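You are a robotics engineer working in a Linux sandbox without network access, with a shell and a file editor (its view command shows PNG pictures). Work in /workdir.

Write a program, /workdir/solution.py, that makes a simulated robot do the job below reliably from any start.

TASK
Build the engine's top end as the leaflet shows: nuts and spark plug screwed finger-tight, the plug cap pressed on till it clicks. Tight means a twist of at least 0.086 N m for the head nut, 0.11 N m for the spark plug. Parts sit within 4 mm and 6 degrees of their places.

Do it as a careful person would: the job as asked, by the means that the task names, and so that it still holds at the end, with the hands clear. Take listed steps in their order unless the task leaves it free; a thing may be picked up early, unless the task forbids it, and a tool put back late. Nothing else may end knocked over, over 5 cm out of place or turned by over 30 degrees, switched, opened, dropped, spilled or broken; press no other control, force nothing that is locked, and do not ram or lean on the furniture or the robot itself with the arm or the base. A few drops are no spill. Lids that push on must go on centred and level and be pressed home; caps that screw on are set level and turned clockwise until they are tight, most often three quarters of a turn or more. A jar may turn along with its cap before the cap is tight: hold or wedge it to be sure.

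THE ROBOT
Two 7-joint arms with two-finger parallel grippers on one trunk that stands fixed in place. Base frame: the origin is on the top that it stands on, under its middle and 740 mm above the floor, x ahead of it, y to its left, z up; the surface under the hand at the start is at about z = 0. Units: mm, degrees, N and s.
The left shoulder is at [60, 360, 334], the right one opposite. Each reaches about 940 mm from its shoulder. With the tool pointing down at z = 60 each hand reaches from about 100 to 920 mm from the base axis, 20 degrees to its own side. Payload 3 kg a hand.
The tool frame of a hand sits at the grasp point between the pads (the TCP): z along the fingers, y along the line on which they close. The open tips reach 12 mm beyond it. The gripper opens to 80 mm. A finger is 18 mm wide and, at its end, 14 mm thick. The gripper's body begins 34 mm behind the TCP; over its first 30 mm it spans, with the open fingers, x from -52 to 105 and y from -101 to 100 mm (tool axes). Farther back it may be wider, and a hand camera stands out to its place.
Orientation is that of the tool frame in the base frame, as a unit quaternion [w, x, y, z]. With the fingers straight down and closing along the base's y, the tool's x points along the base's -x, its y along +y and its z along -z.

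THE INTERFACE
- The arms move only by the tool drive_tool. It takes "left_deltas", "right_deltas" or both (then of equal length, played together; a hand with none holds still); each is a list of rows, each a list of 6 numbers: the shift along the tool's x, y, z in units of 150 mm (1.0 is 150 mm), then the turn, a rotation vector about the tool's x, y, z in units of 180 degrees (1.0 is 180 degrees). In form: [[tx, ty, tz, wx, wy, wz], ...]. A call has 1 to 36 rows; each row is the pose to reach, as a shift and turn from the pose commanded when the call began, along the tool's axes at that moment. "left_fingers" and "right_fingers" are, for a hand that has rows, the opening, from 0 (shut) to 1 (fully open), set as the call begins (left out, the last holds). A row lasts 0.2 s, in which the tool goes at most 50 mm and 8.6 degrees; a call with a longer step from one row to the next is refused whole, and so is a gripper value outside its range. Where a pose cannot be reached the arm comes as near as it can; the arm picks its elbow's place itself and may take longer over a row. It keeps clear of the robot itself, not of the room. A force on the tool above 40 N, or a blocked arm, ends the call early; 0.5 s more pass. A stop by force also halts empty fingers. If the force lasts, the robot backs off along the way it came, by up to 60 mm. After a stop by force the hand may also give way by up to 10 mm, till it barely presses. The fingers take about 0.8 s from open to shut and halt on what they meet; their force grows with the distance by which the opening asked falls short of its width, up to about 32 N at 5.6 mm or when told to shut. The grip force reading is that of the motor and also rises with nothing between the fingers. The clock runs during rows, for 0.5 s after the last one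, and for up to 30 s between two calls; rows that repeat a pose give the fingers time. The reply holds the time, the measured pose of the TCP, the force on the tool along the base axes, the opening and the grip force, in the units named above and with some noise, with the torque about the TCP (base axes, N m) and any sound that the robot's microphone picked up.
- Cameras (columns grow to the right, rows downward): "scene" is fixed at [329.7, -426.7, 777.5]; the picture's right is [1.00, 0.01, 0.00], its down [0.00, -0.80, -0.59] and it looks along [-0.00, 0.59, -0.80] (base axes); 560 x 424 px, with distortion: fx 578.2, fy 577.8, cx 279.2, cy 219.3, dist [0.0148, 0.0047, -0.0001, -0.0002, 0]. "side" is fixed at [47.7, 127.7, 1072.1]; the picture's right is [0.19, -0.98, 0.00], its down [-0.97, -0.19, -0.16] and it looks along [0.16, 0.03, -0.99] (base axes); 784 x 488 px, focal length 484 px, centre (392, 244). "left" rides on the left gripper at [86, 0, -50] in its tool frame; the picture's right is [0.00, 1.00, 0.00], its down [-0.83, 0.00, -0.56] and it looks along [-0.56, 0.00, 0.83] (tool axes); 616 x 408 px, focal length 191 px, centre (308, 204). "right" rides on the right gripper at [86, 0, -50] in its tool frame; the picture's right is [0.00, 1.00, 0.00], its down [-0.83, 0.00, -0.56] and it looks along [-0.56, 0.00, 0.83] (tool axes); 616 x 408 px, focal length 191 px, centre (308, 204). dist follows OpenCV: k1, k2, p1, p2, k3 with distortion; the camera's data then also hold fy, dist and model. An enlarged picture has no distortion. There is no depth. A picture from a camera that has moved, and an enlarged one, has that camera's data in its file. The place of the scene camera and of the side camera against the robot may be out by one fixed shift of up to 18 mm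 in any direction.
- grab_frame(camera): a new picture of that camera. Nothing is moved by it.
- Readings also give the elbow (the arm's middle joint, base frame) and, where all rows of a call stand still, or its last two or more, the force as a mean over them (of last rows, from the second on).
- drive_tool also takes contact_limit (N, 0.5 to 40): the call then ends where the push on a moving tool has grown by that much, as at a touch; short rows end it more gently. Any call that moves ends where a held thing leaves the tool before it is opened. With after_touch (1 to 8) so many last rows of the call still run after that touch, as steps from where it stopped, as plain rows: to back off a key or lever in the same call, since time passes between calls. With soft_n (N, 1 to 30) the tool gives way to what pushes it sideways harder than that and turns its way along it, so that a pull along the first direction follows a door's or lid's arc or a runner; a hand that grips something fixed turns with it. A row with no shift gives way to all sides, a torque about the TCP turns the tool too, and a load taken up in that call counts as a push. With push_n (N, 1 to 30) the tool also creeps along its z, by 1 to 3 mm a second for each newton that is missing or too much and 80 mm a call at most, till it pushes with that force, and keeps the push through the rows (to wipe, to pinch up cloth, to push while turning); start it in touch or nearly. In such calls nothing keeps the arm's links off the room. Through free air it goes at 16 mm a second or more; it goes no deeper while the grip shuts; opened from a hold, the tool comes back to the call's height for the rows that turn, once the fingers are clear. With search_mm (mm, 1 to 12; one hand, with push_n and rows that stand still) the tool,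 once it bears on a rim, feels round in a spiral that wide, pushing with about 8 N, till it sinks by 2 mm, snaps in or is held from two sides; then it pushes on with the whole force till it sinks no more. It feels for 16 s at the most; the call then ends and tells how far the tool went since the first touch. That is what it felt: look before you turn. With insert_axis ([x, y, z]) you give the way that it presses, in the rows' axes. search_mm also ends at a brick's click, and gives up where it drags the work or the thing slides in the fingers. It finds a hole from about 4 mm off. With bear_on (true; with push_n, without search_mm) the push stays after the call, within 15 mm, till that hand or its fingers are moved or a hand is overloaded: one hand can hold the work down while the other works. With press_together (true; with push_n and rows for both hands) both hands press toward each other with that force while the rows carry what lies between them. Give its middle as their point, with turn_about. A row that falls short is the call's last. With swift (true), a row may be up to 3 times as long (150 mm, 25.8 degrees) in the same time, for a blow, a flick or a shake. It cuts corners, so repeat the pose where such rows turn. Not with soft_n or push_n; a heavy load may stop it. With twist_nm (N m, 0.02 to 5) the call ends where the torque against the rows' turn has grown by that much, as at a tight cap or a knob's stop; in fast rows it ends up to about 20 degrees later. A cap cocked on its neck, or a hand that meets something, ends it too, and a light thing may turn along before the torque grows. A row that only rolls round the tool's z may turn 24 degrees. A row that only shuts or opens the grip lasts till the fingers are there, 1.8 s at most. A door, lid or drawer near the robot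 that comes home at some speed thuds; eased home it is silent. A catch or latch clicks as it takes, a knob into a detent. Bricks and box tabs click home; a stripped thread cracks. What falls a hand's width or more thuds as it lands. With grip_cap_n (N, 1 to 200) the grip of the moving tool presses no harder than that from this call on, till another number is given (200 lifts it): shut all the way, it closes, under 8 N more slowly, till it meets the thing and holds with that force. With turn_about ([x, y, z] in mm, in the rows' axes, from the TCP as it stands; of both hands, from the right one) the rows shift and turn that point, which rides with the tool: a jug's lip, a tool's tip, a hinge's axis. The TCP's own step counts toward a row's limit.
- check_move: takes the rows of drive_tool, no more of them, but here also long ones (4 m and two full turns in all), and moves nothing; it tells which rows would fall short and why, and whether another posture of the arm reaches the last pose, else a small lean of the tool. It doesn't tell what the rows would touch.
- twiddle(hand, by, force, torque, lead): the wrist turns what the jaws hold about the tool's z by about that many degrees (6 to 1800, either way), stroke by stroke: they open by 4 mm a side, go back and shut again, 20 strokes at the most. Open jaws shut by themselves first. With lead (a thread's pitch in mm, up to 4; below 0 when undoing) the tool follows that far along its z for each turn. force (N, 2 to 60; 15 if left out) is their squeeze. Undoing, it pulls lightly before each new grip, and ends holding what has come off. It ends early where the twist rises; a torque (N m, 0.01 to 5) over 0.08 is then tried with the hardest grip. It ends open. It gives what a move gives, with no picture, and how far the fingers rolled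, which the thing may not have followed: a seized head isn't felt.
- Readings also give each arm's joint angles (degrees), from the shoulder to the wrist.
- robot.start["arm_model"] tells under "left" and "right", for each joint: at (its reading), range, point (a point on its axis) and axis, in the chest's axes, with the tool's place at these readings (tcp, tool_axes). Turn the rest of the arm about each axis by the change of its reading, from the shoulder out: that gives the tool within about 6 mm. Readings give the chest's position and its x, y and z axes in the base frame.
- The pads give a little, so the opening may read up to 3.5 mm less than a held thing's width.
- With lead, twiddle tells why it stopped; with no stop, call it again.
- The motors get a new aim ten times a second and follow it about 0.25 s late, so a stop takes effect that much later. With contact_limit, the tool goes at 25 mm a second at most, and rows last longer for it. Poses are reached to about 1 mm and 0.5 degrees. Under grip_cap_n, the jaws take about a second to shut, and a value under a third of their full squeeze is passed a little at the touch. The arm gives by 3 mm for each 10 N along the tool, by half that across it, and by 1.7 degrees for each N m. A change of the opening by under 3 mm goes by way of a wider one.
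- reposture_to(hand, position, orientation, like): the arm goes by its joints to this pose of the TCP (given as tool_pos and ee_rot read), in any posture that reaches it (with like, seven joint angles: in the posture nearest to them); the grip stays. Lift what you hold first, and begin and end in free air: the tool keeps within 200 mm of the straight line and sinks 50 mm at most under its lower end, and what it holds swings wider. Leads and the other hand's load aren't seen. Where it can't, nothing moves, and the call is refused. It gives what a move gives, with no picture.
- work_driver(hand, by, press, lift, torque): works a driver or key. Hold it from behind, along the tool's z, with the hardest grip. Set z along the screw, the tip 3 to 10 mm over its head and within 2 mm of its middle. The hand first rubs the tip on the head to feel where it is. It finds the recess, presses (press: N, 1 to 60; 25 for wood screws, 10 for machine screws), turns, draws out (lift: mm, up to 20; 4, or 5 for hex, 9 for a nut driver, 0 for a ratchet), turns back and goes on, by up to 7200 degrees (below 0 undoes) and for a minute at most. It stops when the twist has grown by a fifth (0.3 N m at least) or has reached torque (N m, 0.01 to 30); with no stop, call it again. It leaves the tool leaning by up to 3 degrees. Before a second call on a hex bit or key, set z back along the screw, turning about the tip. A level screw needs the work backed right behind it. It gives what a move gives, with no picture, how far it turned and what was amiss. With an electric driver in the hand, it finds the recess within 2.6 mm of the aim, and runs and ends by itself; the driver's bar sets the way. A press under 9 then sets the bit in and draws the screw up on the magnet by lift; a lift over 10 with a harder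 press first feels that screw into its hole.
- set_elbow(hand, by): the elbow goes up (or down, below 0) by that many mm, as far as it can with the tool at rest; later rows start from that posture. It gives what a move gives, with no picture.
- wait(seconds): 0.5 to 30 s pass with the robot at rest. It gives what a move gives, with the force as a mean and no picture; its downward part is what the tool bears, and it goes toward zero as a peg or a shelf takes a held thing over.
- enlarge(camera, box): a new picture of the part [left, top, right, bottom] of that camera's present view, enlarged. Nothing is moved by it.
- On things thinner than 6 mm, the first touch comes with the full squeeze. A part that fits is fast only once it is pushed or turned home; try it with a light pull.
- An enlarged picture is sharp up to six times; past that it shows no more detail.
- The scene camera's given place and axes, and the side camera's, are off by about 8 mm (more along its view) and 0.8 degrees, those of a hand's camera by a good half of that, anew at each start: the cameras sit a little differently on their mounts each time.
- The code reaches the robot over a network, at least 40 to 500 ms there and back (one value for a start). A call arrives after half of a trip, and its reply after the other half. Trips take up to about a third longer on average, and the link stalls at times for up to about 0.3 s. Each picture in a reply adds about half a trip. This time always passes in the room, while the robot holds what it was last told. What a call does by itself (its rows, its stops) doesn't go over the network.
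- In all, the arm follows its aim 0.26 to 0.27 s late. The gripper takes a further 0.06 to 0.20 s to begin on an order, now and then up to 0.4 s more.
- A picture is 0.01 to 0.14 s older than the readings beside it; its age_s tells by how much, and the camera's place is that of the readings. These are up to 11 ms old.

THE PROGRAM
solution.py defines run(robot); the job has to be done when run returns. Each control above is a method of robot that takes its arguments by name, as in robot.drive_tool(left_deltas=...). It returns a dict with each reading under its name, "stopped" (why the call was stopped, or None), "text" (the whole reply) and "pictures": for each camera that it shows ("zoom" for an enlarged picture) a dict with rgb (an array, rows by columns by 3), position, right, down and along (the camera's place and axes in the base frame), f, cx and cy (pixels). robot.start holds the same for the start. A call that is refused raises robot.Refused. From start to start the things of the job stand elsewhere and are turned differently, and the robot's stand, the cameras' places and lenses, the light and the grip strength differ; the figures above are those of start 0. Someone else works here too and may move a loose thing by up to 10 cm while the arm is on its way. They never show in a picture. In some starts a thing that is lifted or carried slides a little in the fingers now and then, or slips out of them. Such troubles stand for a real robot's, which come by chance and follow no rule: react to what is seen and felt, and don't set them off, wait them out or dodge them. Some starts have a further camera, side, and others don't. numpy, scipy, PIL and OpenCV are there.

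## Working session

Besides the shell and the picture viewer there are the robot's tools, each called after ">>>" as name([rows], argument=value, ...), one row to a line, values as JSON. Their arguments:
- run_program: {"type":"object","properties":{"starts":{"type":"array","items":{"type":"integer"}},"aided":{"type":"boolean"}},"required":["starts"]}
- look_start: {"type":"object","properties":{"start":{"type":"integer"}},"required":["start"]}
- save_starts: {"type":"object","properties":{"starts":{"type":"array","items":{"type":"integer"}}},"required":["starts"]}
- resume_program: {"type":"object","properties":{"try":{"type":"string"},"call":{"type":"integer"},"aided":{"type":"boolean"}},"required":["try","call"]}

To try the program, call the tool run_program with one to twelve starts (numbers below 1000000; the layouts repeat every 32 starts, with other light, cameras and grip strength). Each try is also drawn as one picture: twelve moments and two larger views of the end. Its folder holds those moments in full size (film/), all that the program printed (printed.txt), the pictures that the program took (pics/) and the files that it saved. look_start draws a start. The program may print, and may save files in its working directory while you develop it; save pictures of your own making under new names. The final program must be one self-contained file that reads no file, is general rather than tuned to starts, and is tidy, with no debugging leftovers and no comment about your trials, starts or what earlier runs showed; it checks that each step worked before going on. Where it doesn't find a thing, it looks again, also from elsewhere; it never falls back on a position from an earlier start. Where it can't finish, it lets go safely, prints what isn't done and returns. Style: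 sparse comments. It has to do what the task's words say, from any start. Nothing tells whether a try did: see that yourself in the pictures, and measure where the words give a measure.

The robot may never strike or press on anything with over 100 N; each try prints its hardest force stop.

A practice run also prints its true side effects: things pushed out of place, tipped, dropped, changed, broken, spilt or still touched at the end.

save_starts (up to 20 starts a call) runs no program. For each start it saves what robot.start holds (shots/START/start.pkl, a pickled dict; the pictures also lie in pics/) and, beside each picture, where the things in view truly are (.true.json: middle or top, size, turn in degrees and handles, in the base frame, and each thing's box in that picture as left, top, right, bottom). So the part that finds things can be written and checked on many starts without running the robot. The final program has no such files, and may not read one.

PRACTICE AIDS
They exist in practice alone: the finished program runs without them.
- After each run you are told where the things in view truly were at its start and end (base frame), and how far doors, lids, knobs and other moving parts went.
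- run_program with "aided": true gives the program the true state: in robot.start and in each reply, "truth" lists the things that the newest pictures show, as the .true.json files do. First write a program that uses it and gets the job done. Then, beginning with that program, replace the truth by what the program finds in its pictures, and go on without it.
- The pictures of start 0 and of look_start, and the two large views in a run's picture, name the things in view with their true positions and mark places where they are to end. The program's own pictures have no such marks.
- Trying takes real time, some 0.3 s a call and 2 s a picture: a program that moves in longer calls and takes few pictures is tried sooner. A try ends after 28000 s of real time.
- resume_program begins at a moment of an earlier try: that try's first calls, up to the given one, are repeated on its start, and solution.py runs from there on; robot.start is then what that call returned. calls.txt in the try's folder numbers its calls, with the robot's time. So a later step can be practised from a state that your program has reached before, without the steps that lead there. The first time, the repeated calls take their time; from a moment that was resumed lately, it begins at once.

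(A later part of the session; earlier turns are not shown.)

```bash
cd /workdir && grep -v examined runs/030_start211/log.txt | sed -n '/^\[145/,/^\[206/p' | cut -c1-200 | head -30; grep -n -B3 -A22 "p2[12]\] =====\|p2[01]\] take dowel" runs/030_start211/log.txt | grep -v examined | cut -c1-170 | head -50; echo; grep -B8 -A3 "^\[389" runs/030_start206/log.txt | cut -c1-420; echo; sed -n '/^\[492/,/^\[530/p' runs/030_start223/log.txt | cut -c1-520; grep -B3 -A2 "^\[200" runs/030_start196/log.txt | cut -c1-200;  grep -E "^(19[0-9]|20[0-5]) " runs/030_start196/trace.txt; grep -E "^(47[0-9]|48[0-3]) " runs/030_start205/trace.txt;  grep -E "^(53[0-9]|54[0-1]) " runs/030_start197/trace.txt; grep -i "limit at" runs/030_start201/log.txt | cut -c1-100; grep -E "^ *(478|477) " runs/030_start205/calls.txt | cut -c1-400
```

```text
[361 522s p41]   slid? [-12.68  -3.46   6.93] [  2.8  -10.22   2.67] 1.15
[369 531s p41] set down [-180.43 -280.16    1.08] [ 0.56 -0.59  2.72]
[371 533s p41] take base gasket left 0.00 [28.  0.  9.] 77 [-74.94 245.07  18.26] 0.00
[379 546s p42] confirm base gasket [0.95 0.95] [ 0.15 -0.17  0.16]
[382 550s p43] confirm base gasket [0.87] [-0.06  0.13 -0.16]
[384 553s p43] gripped 61.80 [-0.04 -0.29  6.62] [27.65  0.07  9.05]
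[386 555s p43] REFUSED reposture_to was refused: it found no way there; nothing moved {'position': array([444.65, 331.79, 134.49]), 'like': array([-21.08,  -3.05,  34.34, 158.99,  93.95,   9.09, -81.87])} left [(array([ -49.9,   11.8,   52. ,  160.8,  141.3,  -15.1, -140.8]), array([273.3, 399.5,  71.7])), (array([ 59.2, -44.9,   0.3, 100. ,   0.2, 124.9,  59.5]), array([ 155.5, -194.6,  696.7]))]
[388 557s p43] REFUSED reposture_to was refused: it found no way there; nothing moved {'position': array([433.74, 175.05, 230.09]), 'like': array([  7.73, -17.91,  16.67, 157.19,  46.61,  33.27, -22.93])} left [(array([ -76.1,   19.3,   86.6,  149. ,  124.1,  -11. , -123.5]), array([444.4, 331.9, 135. ])), (array([ 59.2, -44.9,   0.3, 100. ,   0.2, 124.9,  59.5]), array([ 155.4, -194.6,  696.7]))]
[389 558s p43] NOTE drive_tool stopped in row 1 (left hand): the arm was blocked (forearm on something outside); the commanded pose is now the measured one []
[389 558s p43] TROUBLE the left arm does not get to [434. 175. 230.]
[391 562s p43] NOTE reposture_to stopped (left hand): the arm was blocked (forearm on something outside); the commanded pose is now the measured one []
[396 568s p44] in hand [ 0.65 -0.15 -0.28] [-0.11 -0.04  0.07] 0.98 61.80
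[404 576s p44] set down [-74.61 244.8   18.69] [-0.15  0.67  4.63]

[492 849s p54] gripped 61.90 [-0.04 -0.4   0.23] [-0.07 -0.11 11.31]
[495 853s p54] REFUSED reposture_to was refused: it found no way there; nothing moved {'position': array([175.04, -28.53, 207.77]), 'like': array([ -1.19,  -1.67,  78.54, 136.46,  -8.48,  67.76,  -2.  ])} left [(array([ -1. ,  28.2,  96.6, 124. , -31.6,  63.7,  -8.5]), array([  69.6, -164.2,  301. ])), (array([ 75.1, -45.2,   1.6, 100.2,   1.4, 124.9,  76.9]), array([  93.1, -173. ,  696.3]))]
[497 856s p54] REFUSED reposture_to was refused: it found no way there; nothing moved {'position': array([250.78,  93.11, 233.75]), 'like': array([ -1.38, -31.55,  60.48, 148.92,  14.64,  71.82,   4.5 ])} left [(array([-12.5,  16.8,  91.5, 135.5, -25.4,  72.7,  12.3]), array([174.4, -28. , 208.1])), (array([ 75.1, -45.2,   1.6, 100.2,   1.4, 124.9,  76.9]), array([  93.1, -173. ,  696.2]))]
[499 859s p54] REFUSED reposture_to was refused: it found no way there; nothing moved {'position': array([270.  , 154.96, 300.02]), 'like': array([ -1.57, -61.42,  42.42, 161.39,  37.76,  75.88,  11.  ])} left [(array([-57.5,  32.5, 118.5, 147.1, -32.5,  80.7,  48.5]), array([251.4,  93.4, 234.3])), (array([ 75.1, -45.2,   1.6, 100.2,   1.4, 124.9,  76.9]), array([  93.1, -172.8,  696.3]))]
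[500 861s p54] NOTE drive_tool stopped in row 6 (left hand): the force on the tool passed its limit at 57 N (the readings are from after the stop); the commanded pose is now the measured one []
[500 861s p54] TROUBLE the left arm does not get to [270. 155. 300.]
[513 892s p55] in hand [-0.6  -0.02  0.43] [ 0.4  -5.8  -1.16] 0.15 62.20
[513 892s p55]   slid? [-8.83  0.18  3.71] [  0.06 -23.1   -1.19] 0.42
[517 899s p55] set down [ 39.89 160.09   4.19] [-0.38 -0.41  2.53]
[519 902s p55] take head gasket right 0.00 [ 0.    0.   11.61] 77 [ 39.89 160.09   0.  ] 0.00
[535 937s p56] confirm head gasket [0.77 0.77] [-0.53  0.59  0.61]
[538 942s p57] confirm head gasket [0.78] [0.19 0.06 0.41]
[540 945s p57] gripped 61.80 [-0.04 -0.85  0.91] [-0.03 -0.07 11.29]
[548 958s p58] in hand [-1.24 -0.26  0.49] [ 0.17 -0.03 -0.39] 0.77 61.80
[548 958s p58] host [-0.01 -0.33 -0.01] 0.44 [0. 0. 0.]
[559 972s p58] fed 0 0.26 [ -0.12  -0.03 -33.74] [-0.57  0.33 -0.11]
[565 981s p59] inspect head gasket [0.24 0.09 0.05] [ 0.  0. -1.] 2.00 [2. 2. 2. 2. 2. 2. 2. 2. 2. 0. 0. 0.]
[565 981s p59] truth []
[565 981s p59] checkpoint 6
[565 981s p59] ===== head real 1271 cpu 143 mem 226
[565 981s p59] take head left 0.00 [-0.  0. 17.] 80 [ 73.23 277.6    0.62] 0.00
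[577 1004s p60] confirm head [0.94 0.94] [ 0.71 -0.44 -0.02]
[580 1009s p61] confirm head [0.73] [-0.23  0.08 -0.43]
[582 1013s p61] gripped 65.80 [ 0.42 -0.81 -0.37] [ 0.05  0.45 17.35]
[597 1039s p62] in hand [0.35 0.04 0.05] [-0.16 -0.05  0.11] 0.80 65.80
[597 1039s p62] host [-0.09 -0.13 -0.04] 0.74 [0. 0. 0.]
[609 1056s p62] fed 0 0.11 [  0.27   0.08 -36.89] [-1.3   1.26  6.97]
[616 1068s p63] inspect head [-0.23  0.03  0.02] [-0.5  0.5  0. ] 2.09 [2.   2.09 1.97 1.41 1.12 0.81 0.63 0.55 0.49 0.49 0.49 0.45]
[616 1068s p63]   sits [-0.48  0.76  0.  ] -0.06
[616 1068s p63] truth []
[616 1068s p63] checkpoint 7
[616 1068s p63] ===== nut real 1389 cpu 148 mem 226
[616 1068s p63] take nut right 0.00 [-0.  0. 17.] 27 [ -74.74 -199.69    0.06] 0.00
[621 1080s p64] confirm nut [0.93 0.93] [ 0.34  0.5  -0.01]
[624 1084s p65] confirm nut [0.77] [0.08 0.01 0.06]
[626 1087s p65] gripped 12.60 [-0.57 -0.17  0.49] [ 0.08  0.19 16.81]
[637 1105s p66] in hand [0.35 0.48 0.03] [-0.19  0.7  -0.37] 0.97 12.60
[637 1105s p66] host [ 0.51 -0.12  0.28] 0.40 [ -0.48   0.76 169.  ]
[646 1114s p66] fed 0 0.31 [-0.17  0.23 -6.69] [-0.74 -1.16  6.49]
[647 1176s p66] twiddle 990.00  [-22.71  23.11 195.92] [1.06 0.24 0.39] [ 53.6  12.6  17.7 121.8  -5.4  46.1 105.5] [35.04]
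[648 1246s p66] twiddle 1070.00  [-23.13  23.32 192.92] [ 0.06 -0.06 -0.21] [ 50.7  13.1  20.7 121.8  -6.6  45.9  96.8] [42.21]
[649 1270s p66] twiddle 86.00 the twist at the wrist rose to the torque asked for [-22.92  22.09 192.92] [ 0.06  0.24 -0.51] [ 34.8  15.5  37.1 121.4 -13.1  46.9 -34.8] [37.43]
[652 1274s p67] inspect nut [ 0.63 -0.32  0.23] [-0.5  0.5  0. ] 1.41 [ 1.34  1.41  1.4   1.26  0.93  0.63  0.29  0.01 -0.17 -0.24 -0.17]
[652 1274s p67]   sits [-0.2   0.49  0.  ] -0.95
[652 1274s p67] truth []
[652 1274s p67] checkpoint 8
[652 1274s p67] ===== nut real 1653 cpu 149 mem 226
[652 1274s p67] take nut right 0.00 [ 0.  0. 17.] 27 [-151.63 -243.8    -0.34] 0.00
[661 1292s p68] confirm nut [1.09 1.09] [ 0.28  0.48 -0.02]
[664 1296s p69] confirm nut [0.87] [ 0.03 -0.08  0.16]
[666 1298s p69] gripped 12.40 [0.16 0.24 0.19] [-0.21 -0.05 16.93]
[678 1319s p70] in hand [ 0.32 -0.33 -0.29] [ 0.01  0.91 -0.06] 1.01 12.40
[678 1319s p70] host [ 0.2  -0.23 -0.33] 0.40 [ -0.48   0.76 169.  ]
[687 1329s p70] fed 0 0.61 [ 0.26 -0.69 -6.39] [-0.26 -2.15  5.54]
[688 1395s p70] twiddle 1090.00  [ 23.53 -23.63 196.62] [-0.06 -0.85 -0.46] [125.   17.2 -62.  126.4  22.4  47.3 118.3] [31.89]
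[689 1459s p70] twiddle 900.00  [ 23.02 -23.06 194.92] [-0.26 -0.35 -0.46] [123.7  16.4 -60.4 126.8  22.   46.1 118.7] [31.95]
[690 1484s p70] twiddle 134.00 the twist at the wrist rose to the torque asked for [ 23.8  -23.71 193.51] [-1.06  0.25 -0.26] [104.   10.9 -39.9 127.3  11.   44.2  62.2] [60.]
[695 1490s p71] inspect nut [ 0.45 -0.35  0.03] [-0.5  0.5  0. ] 1.66 [ 1.56  1.66  1.62  1.22  0.88  0.67  0.29 -0.09  0.    0.2   0.27]
[695 1490s p71]   sits [-0.38  0.42 -0.  ] -1.76
[695 1490s p71] truth []
[695 1490s p71] checkpoint 9
[695 1490s p71] ===== nut real 1961 cpu 153 mem 226
[695 1490s p71] take nut right 0.00 [ 0.  0. 17.] 27 [-117.28   17.32   -0.19] 0.00
[701 1503s p72] confirm nut [0.87 0.87] [-0.23  1.13  0.01]
[702 1505s p72] NOTE drive_tool None ["right hand out of reach, approached as far as the arm can: row 2 (row 2: the arm would meet the robot's body; short by 6.0 mm and 0.0 degrees)"]
[703 1506s p72] NOTE drive_tool None ["right hand out of reach, approached as far as the arm can: row 1 (row 1: the arm would meet the robot's body; short by 4.0 mm and 0.0 degrees)"]
[703 1506s p72] blocked [-0.06  0.5  45.8 ] [ 0.74 -0.15  0.34]
[704 1507s p72] take nut right 0.00 [-0.  0. 17.] 27 [-117.52   18.44   -0.18] 0.00
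[710 1517s p73] confirm nut [0.83 0.83] [ 0.17 -0.62 -0.04]
[711 1518s p73] NOTE drive_tool None ["right hand out of reach, approached as far as the arm can: row 2 (row 2: the arm would meet the robot's body; short by 7.0 mm and 0.0 degrees)"]
[712 1520s p73] NOTE drive_tool None ["right hand out of reach, approached as far as the arm can: row 1 (row 1: the arm would meet the robot's body; short by 5.0 mm and 0.0 degrees)"]
[712 1520s p73] blocked [ 0.37 -0.28 47.33] [ 0.24 -0.55  0.44]
[713 1520s p73] take nut right 0.00 [-0. -0. 23.] 27 [-117.34   17.83   -0.22] 0.00
[719 1532s p74] confirm nut [0.98 0.98] [ 0.36  0.2  -0.01]
[722 1537s p75] confirm nut [0.79] [-0.05  0.02  0.18]
[724 1540s p75] gripped 14.20 [ 0.34 -0.25 -0.26] [ 0.26  0.03 23.26]
[732 1552s p76] in hand [-0.13  0.69 -0.36] [-1.05  0.97 -0.22] 0.88 14.20
[732 1552s p76] host [ 0.63 -0.38  0.27] 0.37 [ -0.48   0.76 169.  ]
[741 1561s p76] pull True [ 1.68  1.36 -2.55] 0.00
[742 1562s p76] fed 0 1.13 [-0.42 -0.   -5.87] [ 0.48 -2.44  6.35]
[743 1628s p76] twiddle 1000.00  [-21.93 -22.68 198.75] [ 0.88 -0.14  0.25] [137.   12.9 -68.3 129.8  15.2  46.4 118.7] [31.95]
[744 1693s p76] twiddle 900.00  [-22.36 -23.41 196.24] [ 0.88  0.96 -0.55] [134.3  12.2 -65.6 129.9  15.   46.3 119. ] [32.01]
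[745 1728s p76] twiddle 234.00 the twist at the wrist rose to the torque asked for [-22.75 -24.61 195.35] [-0.72  0.66 -0.05] [ 96.    6.  -26.8 129.7   2.8  45.8 -36.9] [36.13]
[753 1742s p77] inspect nut [ 0.1   0.1  -0.08] [-0.5 -1.  -1. ] 1.67 [1.67 1.62 1.59 1.49 1.05 0.81 0.56 0.26 0.05 0.08 0.2 ]
[753 1742s p77]   sits [-0.14 -0.32 -0.  ] -44.99
[753 1742s p77] truth []
[753 1742s p77] checkpoint 10
[753 1742s p77] ===== nut real 2231 cpu 159 mem 226
[753 1742s p77] take nut right 0.00 [ 0.  0. 23.] 28 [-113.13   60.68   -0.11] 0.00
[760 1766s p78] confirm nut [1.04 1.04] [ 0.2   0.7  -0.02]
[763 1770s p79] confirm nut [0.87] [-0.07 -0.04  0.28]
[765 1773s p79] gripped 14.00 [-0.32 -0.24  0.95] [ 0.29  0.01 23.67]
[776 1795s p80] in hand [ 0.91 -0.56  0.15] [ 0.63  1.86 -0.66] 0.99 14.00
[784 1805s p80] set down [ 41.29 199.47   0.4 ] [0.31 0.05 2.79]
[786 1808s p80] take nut right 0.00 [ 0.  0. 17.] 27 [ 40.08 200.26   0.  ] 0.00
[790 1813s p81] confirm nut [1. 1.] [-0.91 -0.52 -0.04]
[793 1817s p82] confirm nut [0.9] [-0.05 -0.09  0.25]
[795 1820s p82] gripped 12.60 [ 0.01 -0.45 -0.31] [ 0.79 -0.51 16.5 ]
[805 1836s p83] in hand [-0.1   0.19 -0.11] [-0.3   0.43  0.49] 1.02 12.60
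[805 1836s p83] host [ 0.45 -0.06  0.08] 0.42 [ -0.48   0.76 169.  ]
[813 1845s p83] fed 0 0.45 [ 0.01 -0.21 -6.55] [-0.42 -1.97  5.08]
[814 1906s p83] twiddle 990.00  [ 23.12  23.03 196.05] [ 0.28 -0.77  0.58] [ 53.5  15.2  13.7 117.6  -5.8  48.  101.3] [38.08]
[815 1966s p83] twiddle 900.00  [ 22.92  23.14 193.55] [-0.22 -0.77 -1.22] [ 51.5  15.6  15.9 117.7  -6.7  47.7 102.4] [37.21]
[816 2000s p83] twiddle 259.00 the twist at the wrist rose to the torque asked for [ 23.75  21.36 192.87] [ 0.18  0.73 -0.42] [ 34.   18.   34.1 117.6 -13.8  48.5 -31.3] [40.04]
[822 2009s p84] inspect nut [0.39 0.   0.23] [-1.   0.5  1. ] 1.33 [ 1.25  1.32  1.33  1.07  0.75  0.43 -0.04 -0.35 -0.29 -0.2  -0.12]
[822 2009s p84]   sits [-0.19  0.04  0.  ] 44.95
[822 2009s p84] truth []
[822 2009s p84] checkpoint 11
[822 2009s p84] ===== spark plug real 2581 cpu 170 mem 226
[822 2009s p84] take spark plug right 0.00 [ 0.  0. 49.] 26 [ -39.77 -339.51    0.  ] 0.00
[828 2023s p85] confirm spark plug [0.91 0.91] [ 0.4   1.56 -0.02]
[831 2027s p86] confirm spark plug [0.69] [-0.51  0.91  0.11]
[833 2030s p86] gripped 11.40 [ 0.58 -0.37 -0.62] [-0.13  0.23 48.83]
[844 2049s p87] in hand [-1.01 -0.3   0.28] [ 0.59 -1.66  0.54] 0.66 11.40
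[844 2049s p87]   slid? [-1.53 -0.45 -0.01] [ 0.75 -2.77  0.77] 0.72
[844 2049s p87] host [ 0.37 -0.1   0.25] 0.37 [ -0.48   0.76 169.  ]
[852 2058s p87] caught 0 6.33 [-0.45  0.09 -5.07] [-0.88 -0.61  5.32]
[877 2095s p87] fed 14 0.53 [  1.72   0.28 -10.87] [-0.28 -1.51  5.52]
[878 2154s p87] twiddle 930.00  [ -0.07   0.09 185.23] [0.12 1.19 0.52] [ 49.6   8.6  18.4 123.5  -2.   48.2  98.9] [40.18]
[879 2214s p87] twiddle 900.00  [ -0.05   0.6  181.73] [ 0.02 -0.41  0.32] [ 45.2   9.1  22.8 123.8  -3.   47.4 100.8] [38.5]
[880 2281s p87] twiddle 721.00  [ -3.04   1.65 182.23] [-0.28 -0.11  0.82] [ 44.5   9.2  24.1 123.6  -4.2  47.7 102.6] [37.05]
[881 2308s p87] twiddle 128.00 the twist at the wrist rose to the torque asked for [  2.67   1.85 182.75] [0.42 0.69 0.52] [ 39.3   9.7  29.1 123.5  -6.1  47.8  30.6] [60.]
[884 2311s p88] inspect spark plug [-0.02 -0.14 -0.02] [-1.   0.5  2. ] 1.06 [1.   1.06 1.06 1.06 1.   0.73 0.64 0.62 0.64 0.44 0.44 0.49]
[884 2311s p88]   sits [-0.63  0.74  2.  ] -0.46
[884 2311s p88] regrip spark plug right [ 0.  0. 49.] 182.60
[892 2326s p88] gripped 11.10 [ 0.29 -0.79  0.14] [ 0.38  0.35 48.75]
[893 2390s p88] twiddle 751.00  [  0.2    0.21 182.4 ] [0.29 1.21 0.84] [ 54.3   8.9  14.1 123.2  -3.9  48.5 112.3] [32.13]
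[894 2440s p88] twiddle 304.00 the twist at the wrist rose to the torque asked for [ -0.59  -1.21 182.2 ] [-0.51 -0.19  0.14] [ 42.4   9.2  26.  123.8  -5.7  47.9  23.1] [60.]
[898 2445s p89] inspect spark plug [-0.01 -0.7  -0.36] [ 1.  -0.5  4. ] 1.12 [0.76 0.9  1.04 1.1  1.12 1.12 1.06 0.99 0.89 0.72 0.63 0.54]
[898 2445s p89]   sits [ 1.12 -0.6   4.  ] 8.06
[898 2445s p89] regrip spark plug right [ 0.  0. 49.] 184.60
[905 2458s p89] gripped 11.50 [-0.24  2.63  0.46] [-0.34  0.86 49.25]
[906 2516s p89] twiddle 535.00 the twist at the wrist rose to the torque asked for [  0.06   0.24 183.7 ] [ 0.26 -1.07 -0.04] [ 50.1   8.6  18.1 123.7  -3.6  47.9  -2.7] [53.25]
[911 2525s p90] inspect spark plug [ 0.24 -0.13 -0.04] [-1.  0.  0.] 2.01 [1.82 2.01 1.87 1.74 1.56 1.14 0.86 0.86 0.73 0.51 0.33 0.32]
[911 2525s p90]   sits [-0.91 -0.02 -0.  ] 0.00
[911 2525s p90] truth []
[911 2525s p90] checkpoint 12
[911 2525s p90] ===== plug cap real 3501 cpu 180 mem 226
[911 2525s p90] take plug cap right 0.00 [ 0.  0. 40.] 33 [-143.33 -122.14    0.49] 0.00
[919 2543s p91] confirm plug cap [0.86 0.86] [ 0.05  0.42 -0.01]
[922 2547s p92] confirm plug cap [0.76] [ 0.14 -0.03  0.26]
[924 2550s p92] gripped 19.80 [-0.54 -0.47  0.86] [-0.32  0.06 40.98]
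[940 2576s p93] in hand [-0.45 -0.62  0.13] [ 0.29 -0.08  0.  ] 0.88 19.80
[940 2576s p93] host [-0.06 -0.07  0.04] 0.35 [ -0.91  -0.02 180.6 ]
[953 2594s p93] fed 0 0.33 [  0.04  -0.4  -41.07] [ 0.89 -0.21  5.21]
[954 2596s p93] press [ 0.89 -0.61  6.81] [ -0.55   0.38 216.93] None
[955 2597s p93] NOTE drive_tool None ['heard: snap']
[955 2597s p93] press [2.49 0.89 8.61] [ -0.28   0.46 215.93] snap
[959 2602s p94] inspect plug cap [ 0.23  0.1  -0.12] [-0.5 -0.5 -1. ] 1.33 [1.33 1.26 1.21 0.89 0.56 0.45 0.22 0.06 0.15 0.22 0.21 0.2 ]
[959 2602s p94] truth []
190 dowel wipe 0.0 0 [-23.52 -23.05 199.3 ] -59.7 [-0.1  -0.11  1.54] [-1.77 -1.99  5.84] [-0.03 -0.02  0.01]
191 dowel wipe 0.0 0 [-23.32 -23.35 199.4 ] -59.7 [-0.22  0.34  1.2 ] [-0.67  0.81  2.34] [-0.01 -0.01  0.04]
192 dowel lower 0.7 0 [-23.32 -23.35 199.4 ] -59.7 [-0.22  0.34  1.92] [-0.67 -1.09  6.34] [ 0.   -0.01 -0.03]
193 dowel wipe 0.0 0 [-23.02 -23.65 199.5 ] -59.7 [-0.76  0.02  1.4 ] [-0.27  0.51  2.54] [0.01 0.   0.03]
194 dowel lower 0.7 0 [-22.22 -22.95 199.4 ] -59.7 [0.04 0.72 1.96] [ 0.03 -0.99  5.94] [0.07 0.01 0.02]
195 dowel wipe 0.0 0 [-22.12 -22.85 199.4 ] -59.7 [-0.34  0.13  1.48] [-1.17 -1.79  5.54] [-0.02  0.03 -0.02]
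196 dowel wipe 0.0 0 [-21.72 -22.05 198.8 ] -59.7 [0.22 0.1  0.53] [-0.57  0.11  3.14] [ 0.02  0.02 -0.02]
197 dowel lower 0.5 0 [-21.82 -22.05 198.7 ] -59.7 [0.12 0.1  0.93] [-0.97  0.41  3.14] [0.02 0.03 0.01]
198 dowel lower 0.5 0 [-21.92 -21.85 198.5 ] -59.7 [0.02 0.3  1.23] [-1.27 -0.09  2.34] [-0.03  0.04 -0.03]
199 dowel lower 0.7 0 [-22.32 -21.45 196.6 ] -59.7 [-0.38  0.7   0.05] [-1.37  2.21  1.64] [ 0.03  0.04 -0.01]
200 dowel lower 1.0 0 [-22.31 -21.5  196.  ] -59.8 [-0.17  0.27  0.4 ] [-1.67  2.41  1.24] [0.05 0.01 0.02]
201 dowel lower 1.1 0 [-22.32 -21.45 194.6 ] -59.7 [0.08 0.   0.09] [-0.67  1.21  0.44] [ 0.05 -0.03 -0.03]
202 dowel lower 1.2 0 [-22.32 -21.45 193.6 ] -59.7 [0.08 0.   0.29] [-0.27 -0.29  0.04] [0.03 0.02 0.  ]
203 dowel lower 1.2 0 [-22.52 -21.35 192.5 ] -59.7 [-0.12  0.1   0.39] [-0.47  0.11 -0.46] [ 0.02 -0.02  0.01]
204 dowel lower 1.2 0 [-22.41 -21.5  191.4 ] -59.8 [-0.02 -0.1   0.49] [-1.87  1.61  0.14] [ 0.02 -0.02  0.01]
205 dowel lower 1.2 0 [-22.52 -21.55 190.2 ] -59.7 [ 0.17 -0.34  0.49] [ 0.03  0.21 -0.36] [ 0.05  0.01 -0.03]
473 nut lower 1.2 0 [-23.63  24.12 205.  ] 30.0 [0.16 0.45 0.2 ] [-1.    0.63  0.74] [ 0.    0.01 -0.02]
474 nut lower 1.2 0 [-23.63  24.12 203.9 ] 30.0 [0.16 0.45 0.3 ] [ 0.2  -0.77  0.34] [-0.03  0.01 -0.02]
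475 nut lower 1.2 0 [-23.63  24.22 202.8 ] 30.0 [0.16 0.55 0.4 ] [-0.4   0.03 -0.16] [0.   0.   0.03]
476 nut lower 1.2 0 [-23.63  24.22 201.7 ] 30.0 [0.16 0.55 0.5 ] [ 0.4   0.43 -0.26] [0.03 0.   0.  ]
477 nut lower 1.2 0 [-23.82  24.65 200.3 ] 30.0 [-0.04  0.95  0.3 ] [ 0.9   0.23 -0.26] [ 0.   -0.02  0.  ]
478 nut lower 1.2 1 [-24.5   23.28 199.6 ] 30.0 [0. 0. 0.] [-3.   -4.37 -0.46] [-0.01 -0.02 -0.02]
479 nut lower 1.2 0 [-24.6   23.11 198.7 ] 30.0 [0.35 0.46 0.3 ] [-4.5  -5.27 -0.06] [-0.04  0.   -0.01]
480 nut lower 1.2 0 [-24.59  23.14 198.7 ] 30.0 [1.04 1.26 1.5 ] [-0.1  -0.97  2.94] [-0.03 -0.03 -0.01]
481 nut lower 0.7 0 [-24.59  23.14 198.7 ] 30.0 [1.04 1.26 2.19] [-2.1  -1.97  3.64] [-0.01 -0.03 -0.03]
482 nut lower 0.5 0 [-24.58  23.18 198.7 ] 30.0 [1.35 1.56 2.69] [0.8  0.63 3.84] [-0.03  0.    0.04]
483 nut lower 0.5 0 [-24.58  23.18 198.7 ] 30.0 [1.35 1.56 3.19] [0.3  0.33 5.74] [-0.03  0.01  0.02]
533 nut lower 1.2 0 [-22.12  24.16 204.54] 0.3 [-0.28  0.48 -0.27] [-0.18  0.81 -0.49] [ 0.   -0.02  0.01]
534 nut lower 1.2 0 [-21.82  24.26 203.44] 0.3 [ 0.02  0.58 -0.17] [-0.18 -0.09 -0.49] [-0.02 -0.03 -0.02]
535 nut lower 1.2 0 [-23.12  23.36 202.34] 0.3 [-1.28 -0.32 -0.07] [-0.28  0.21 -0.39] [-0.01  0.    0.  ]
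536 nut lower 1.2 0 [-22.02  23.35 201.44] 0.2 [-0.18 -0.32  0.23] [ 0.02 -0.19 -0.69] [ 0.    0.01 -0.01]
537 nut lower 1.2 0 [-21.82  24.36 200.14] 0.3 [0.02 0.68 0.13] [-0.28  0.01  0.31] [ 0.03  0.   -0.02]
538 nut lower 1.2 1 [-20.19  23.19 198.74] -0.1 [0. 0. 0.] [3.52 0.51 0.01] [ 0.06  0.04 -0.02]
539 nut lower 1.2 0 [-20.12  23.19 198.74] 0.0 [-0.43 -0.08  1.2 ] [-0.28 -1.19  2.51] [ 0.03  0.1  -0.03]
540 nut lower 0.8 0 [-20.12  23.19 198.74] 0.0 [-0.43 -0.08  2.03] [-0.08 -1.19  4.21] [ 0.01  0.11 -0.02]
[200 314s p28] NOTE drive_tool stopped in row 1 (left hand): the force on the tool passed its limit 
477 732.1 s drive_tool
478 732.9 s drive_tool
```

```bash
cd /workdir && wc -l src/* && cat src/40_arm*
```

```text
    92 src/10_geom.py
    81 src/20_kin.py
    75 src/30_room.py
   210 src/40_arm.py
    91 src/50_shape.py
   157 src/55_parts.py
   240 src/60_view.py
   191 src/70_cell.py
   254 src/75_find.py
   156 src/80_grip.py
   233 src/85_hands.py
   302 src/90_job.py
    13 src/95_run.py
  2095 total
WEIGHT = vec(1, 1, 1, 0.8, 0.5, 0.5, 0.25)


class Arm:
    """One arm with its hand and camera: plans round the room's solids and moves."""

    def __init__(self, cell, side):
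        self.cell, self.side = cell, side
        start = cell.state
        self.chain = Chain(start["arm_model"][side], Pose(start["chest position"], np.array(start["chest axes"]).T))
        self.shoulder = self.chain.points[0]
        self.base = arm_base(self.shoulder)
        self.core = self.base + [post(92, -95, 330).within(Pose(self.shoulder))]
        self.thing, self.held, self.width = None, Pose(), 0.0
        self.mount, self.tare = Pose(), np.zeros(3)
        self.other = None
        self.aim = self.pose

    def read(self, name):
        return np.array(self.cell.state[f"{self.side}_{name}"], float)

    @property
    def q(self):
        return self.read("joint angles")

    @property
    def pose(self):
        return Pose(self.read("tool_pos"), Rotation.from_quat(np.roll(self.read("ee_rot"), -1)).as_matrix())

    @property
    def opening(self):
        return float(self.read("grip_width"))

    @property
    def force(self):
        return self.read("wrist_force") - self.tare

    @property
    def carried(self):
        return self.pose @ self.held

    @property
    def load(self):
        return self.held.at(self.thing.kind.skin) if self.thing else np.zeros((0, 3))

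    def links(self, more=0.0):
        sizes = 0.9 * self.chain.radii + more
        return [post(r, -r, r).within(Pose(c)) for c, r in zip(self.chain.balls(self.q)[0], sizes)]

    def solids(self):
        return self.base + self.links(20) + [s.grown(15).within(self.pose) for s in HAND + fingers(self.opening)]

    def check_hold(self, reply):
        if self.thing and (self.opening < 0.5 * self.width or "left the tool" in (reply["stopped"] or "")):
            raise Failed(f"the {self.thing.kind.name} slipped out of the fingers")

    def link_gap(self, Q, with_other=True):
        """Room round the links, and between the hand and its own arm, for each posture."""
        c = self.chain
        R, t = c.frames(Q)
        balls = np.einsum("nkij,kj->nki", R[:, c.link], c.centres) + t[:, c.link]
        hand = np.einsum("nij,kj->nki", R[:, 6], c.home.at(HAND_HULL[::2])) + t[:, 6, None]
        moving, outer, inner, fore = c.link > 1, c.link > 4, c.link < 3, c.link == 4
        room = self.cell.solids() + (self.other.solids() if with_other else self.other.core)
        best = np.minimum(gap(room, balls[:, moving], c.radii[moving]), gap(self.base, balls[:, c.link > 3], c.radii[c.link > 3]))
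        apart = norm(balls[:, outer, None] - balls[:, None, inner], axis=-1) - c.radii[outer, None] - c.radii[inner]
        best = np.minimum(best, apart.min((1, 2)) + 12)
        for links, slack in ((inner, 0), (fore, 22)):
            apart = norm(hand[:, :, None] - balls[:, None, links], axis=-1) - c.radii[links]
            best = np.minimum(best, apart.min((1, 2)) + slack)
        return best

    def hand_gap(self, poses, points, skip=(), with_other=True):
        room = self.cell.solids(skip) + self.base + (self.other.solids() if with_other else self.other.core)
        return gap(room, np.array([p.at(points) for p in poses]))

    def cost(self, Q, near):
        limits = self.chain.limits
        edge = np.minimum(Q - limits[:, 0], limits[:, 1] - Q)
        return (0.3 * norm((Q - near) * WEIGHT, axis=1) + 0.5 * abs(Q[:, 2]) + 0.2 * abs(Q[:, 4])
                + 2 * np.maximum(25 - edge, 0).sum(1))

    def follow(self, q, poses):
        """The postures that a straight move through the poses leads to, or None."""
        path = [q]
        for a, b in zip(poses, poses[1:]):
            spin = rotvec(a.R.T @ b.R)
            n = int(max(norm(a.p - b.p) / 30, norm(spin) / 10)) + 1
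            for k in range(1, n + 1):
                Q = self.chain.postures(a.toward(b, k / n), path[-1][6] + np.arange(-20, 21.0), margin=3)
                step = norm(Q - path[-1], axis=1)
                if not len(Q) or step.min() > 32:
                    return None
                path.append(Q[step.argmin()])

    def posture(self, poses, with_other=True, need=8.0):
        """The best posture at the first pose from which the arm can go straight through the others, and its cost."""
        Q = self.chain.postures(poses[-1])
        Q = Q[(abs(Q[:, 0]) < 150) & (abs(Q[:, 2]) < 100)]
        if not len(Q):
            return None
        room = self.link_gap(Q, with_other)
        cost = self.cost(Q, self.q) + (60 - room) + 5 * np.maximum(20 - room, 0)
        for k in [k for k in np.argsort(cost) if room[k] >= need][:12:2]:
            path = self.follow(Q[k], poses[::-1])
            if path is not None and self.link_gap(path, with_other).min() >= need:
                return path[-1], cost[k]
        return None

    def route(self, goal):
        """Postures to pass on the way to a goal posture."""
        shell = np.vstack([HAND_HULL, finger_skin(self.opening, 30), self.load])

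        def room(Q):
            return np.minimum(self.link_gap(Q), self.hand_gap(self.chain.tool(Q), shell) - 8)

        start = self.q
        need = min(14.0, room(np.array([start, goal])).min() - 2)

        def free(a, b):
            share = np.linspace(0, 1, int(abs((b - a) * WEIGHT).max() / 2.5) + 2)[:, None]
            ends = np.minimum(share, 1 - share)[:, 0] * norm((b - a) * WEIGHT)
            return (room(a + share * (b - a)) >= np.minimum(need + ends / 2, 14)).all()

        if free(start, goal):
            return [goal]
        rng = np.random.default_rng(len(self.cell.solids()))
        trees = [[[start]], [[goal]]]
        for k in range(500):
            mine, theirs = trees[k % 2], trees[1 - k % 2]
            root = mine[rng.integers(len(mine))]
            q = root[-1] + rng.uniform(0, 0.6) * (theirs[0][0] - root[-1]) + rng.normal(0, 12 + k / 25, 7)
            q = np.clip(q, self.chain.limits[:, 0] + 8, self.chain.limits[:, 1] - 8)
            if room(q[None])[0] < 14 or not free(root[-1], q):
                continue
            mine.append(root + [q])
            for branch in sorted(theirs, key=lambda b: norm((b[-1] - q) * WEIGHT))[:2]:
                if free(q, branch[-1]):
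                    path = mine[-1] + branch[::-1]
                    return (path[::-1] if k % 2 else path)[1:]
        raise Failed(f"no free way for the {self.side} arm")

    def travel(self, goal):
        for stop in self.route(goal):
            n = int(abs((stop - self.q) * WEIGHT).max() / 35) + 1
            for q in np.linspace(self.q, stop, n + 1)[1:]:
                pose = self.chain.tool(q)[0]
                try:
                    reply = self.cell.call("reposture_to", hand=self.side, position=pose.p.tolist(), like=q.tolist(),
                                           orientation=np.roll(Rotation.from_matrix(pose.R).as_quat(), 1).tolist())
                    self.aim = self.pose if reply["stopped"] else pose
                except Failed:
                    reply = self.glide(self.chain.tool(np.linspace(self.q, q, 80)))
                self.check_hold(reply)
                if reply["stopped"]:
                    raise Failed(f"the {self.side} arm was stopped: {reply['stopped']}")

    def glide(self, poses):
        """Drives the tool along a close row of poses."""
        length = np.cumsum([max(norm(a.p - b.p) / 30, norm(rotvec(a.R.T @ b.R)) / 5) for a, b in zip([self.aim] + poses, poses)])
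        stops = [poses[k] for k in np.flatnonzero(np.diff(length // 1, append=np.inf))]
        for k in range(0, len(stops), 20):
            reply = self.drive([self.row(pose) for pose in stops[k:k + 20]])
            if reply["stopped"] or norm(self.pose.p - stops[k:k + 20][-1].p) > 20:
                raise Failed(f"the {self.side} arm does not get to {poses[-1].p.round()}")
        return reply

    def row(self, pose):
        return np.r_[self.aim.local(pose.p), rotvec(self.aim.R.T @ pose.R).round(3)]

    def drive(self, rows, opening=None, **options):
        """Plays rows (mm, degrees) and keeps track of the pose that the robot then aims at."""
        rows = np.array(rows, float)
        options[f"{self.side}_deltas"] = (rows / vec(150, 150, 150, 180, 180, 180)).tolist()
        if opening is not None:
            options[f"{self.side}_fingers"] = float(np.clip(opening / 80, 0, 1))
        reply = self.cell.call("drive_tool", **options)
        start, self.aim = self.aim, self.aim @ Pose(rows[-1, :3], turn(rows[-1, 3:]))
        if "row's line" in (reply["stopped"] or "") and not rows[-1, 3:].any():
            way = unit(self.aim.p - start.p)
            self.aim = start + way * (way @ (self.pose.p - start.p))
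        elif reply["stopped"] or "out of reach" in reply["text"] or "push_n" in options:
            self.aim = self.pose
        self.check_hold(reply)
        return reply

    def move(self, goal, step=25.0, hold=0, **options):
        """Goes straight to a pose, by so many mm a row."""
        whole = self.row(goal)
        n = min(int(max(norm(whole[:3]) / step, norm(whole[3:]) / 7)) + 1, 36 - hold)
        return self.drive([whole * min(k / n, 1) for k in range(1, n + hold + 1)], **options)

    def reach(self, goal, step=25.0):
        self.move(goal, step, hold=1)
        if norm(self.pose.p - goal.p) > 8:
            raise Failed(f"the {self.side} hand fell short of {goal.p.round()}")

    def shift(self, by, step=25.0, **options):
        return self.move(self.aim + by, step, **options)

    def weigh(self):
        """Takes the force that the tool feels now, in free air, as zero."""
        self.drive(np.zeros((4, 6)))
        self.tare = self.read("mean force")

    def grip(self, opening, **options):
        return self.drive(np.zeros((1, 6)), opening, **options)
```

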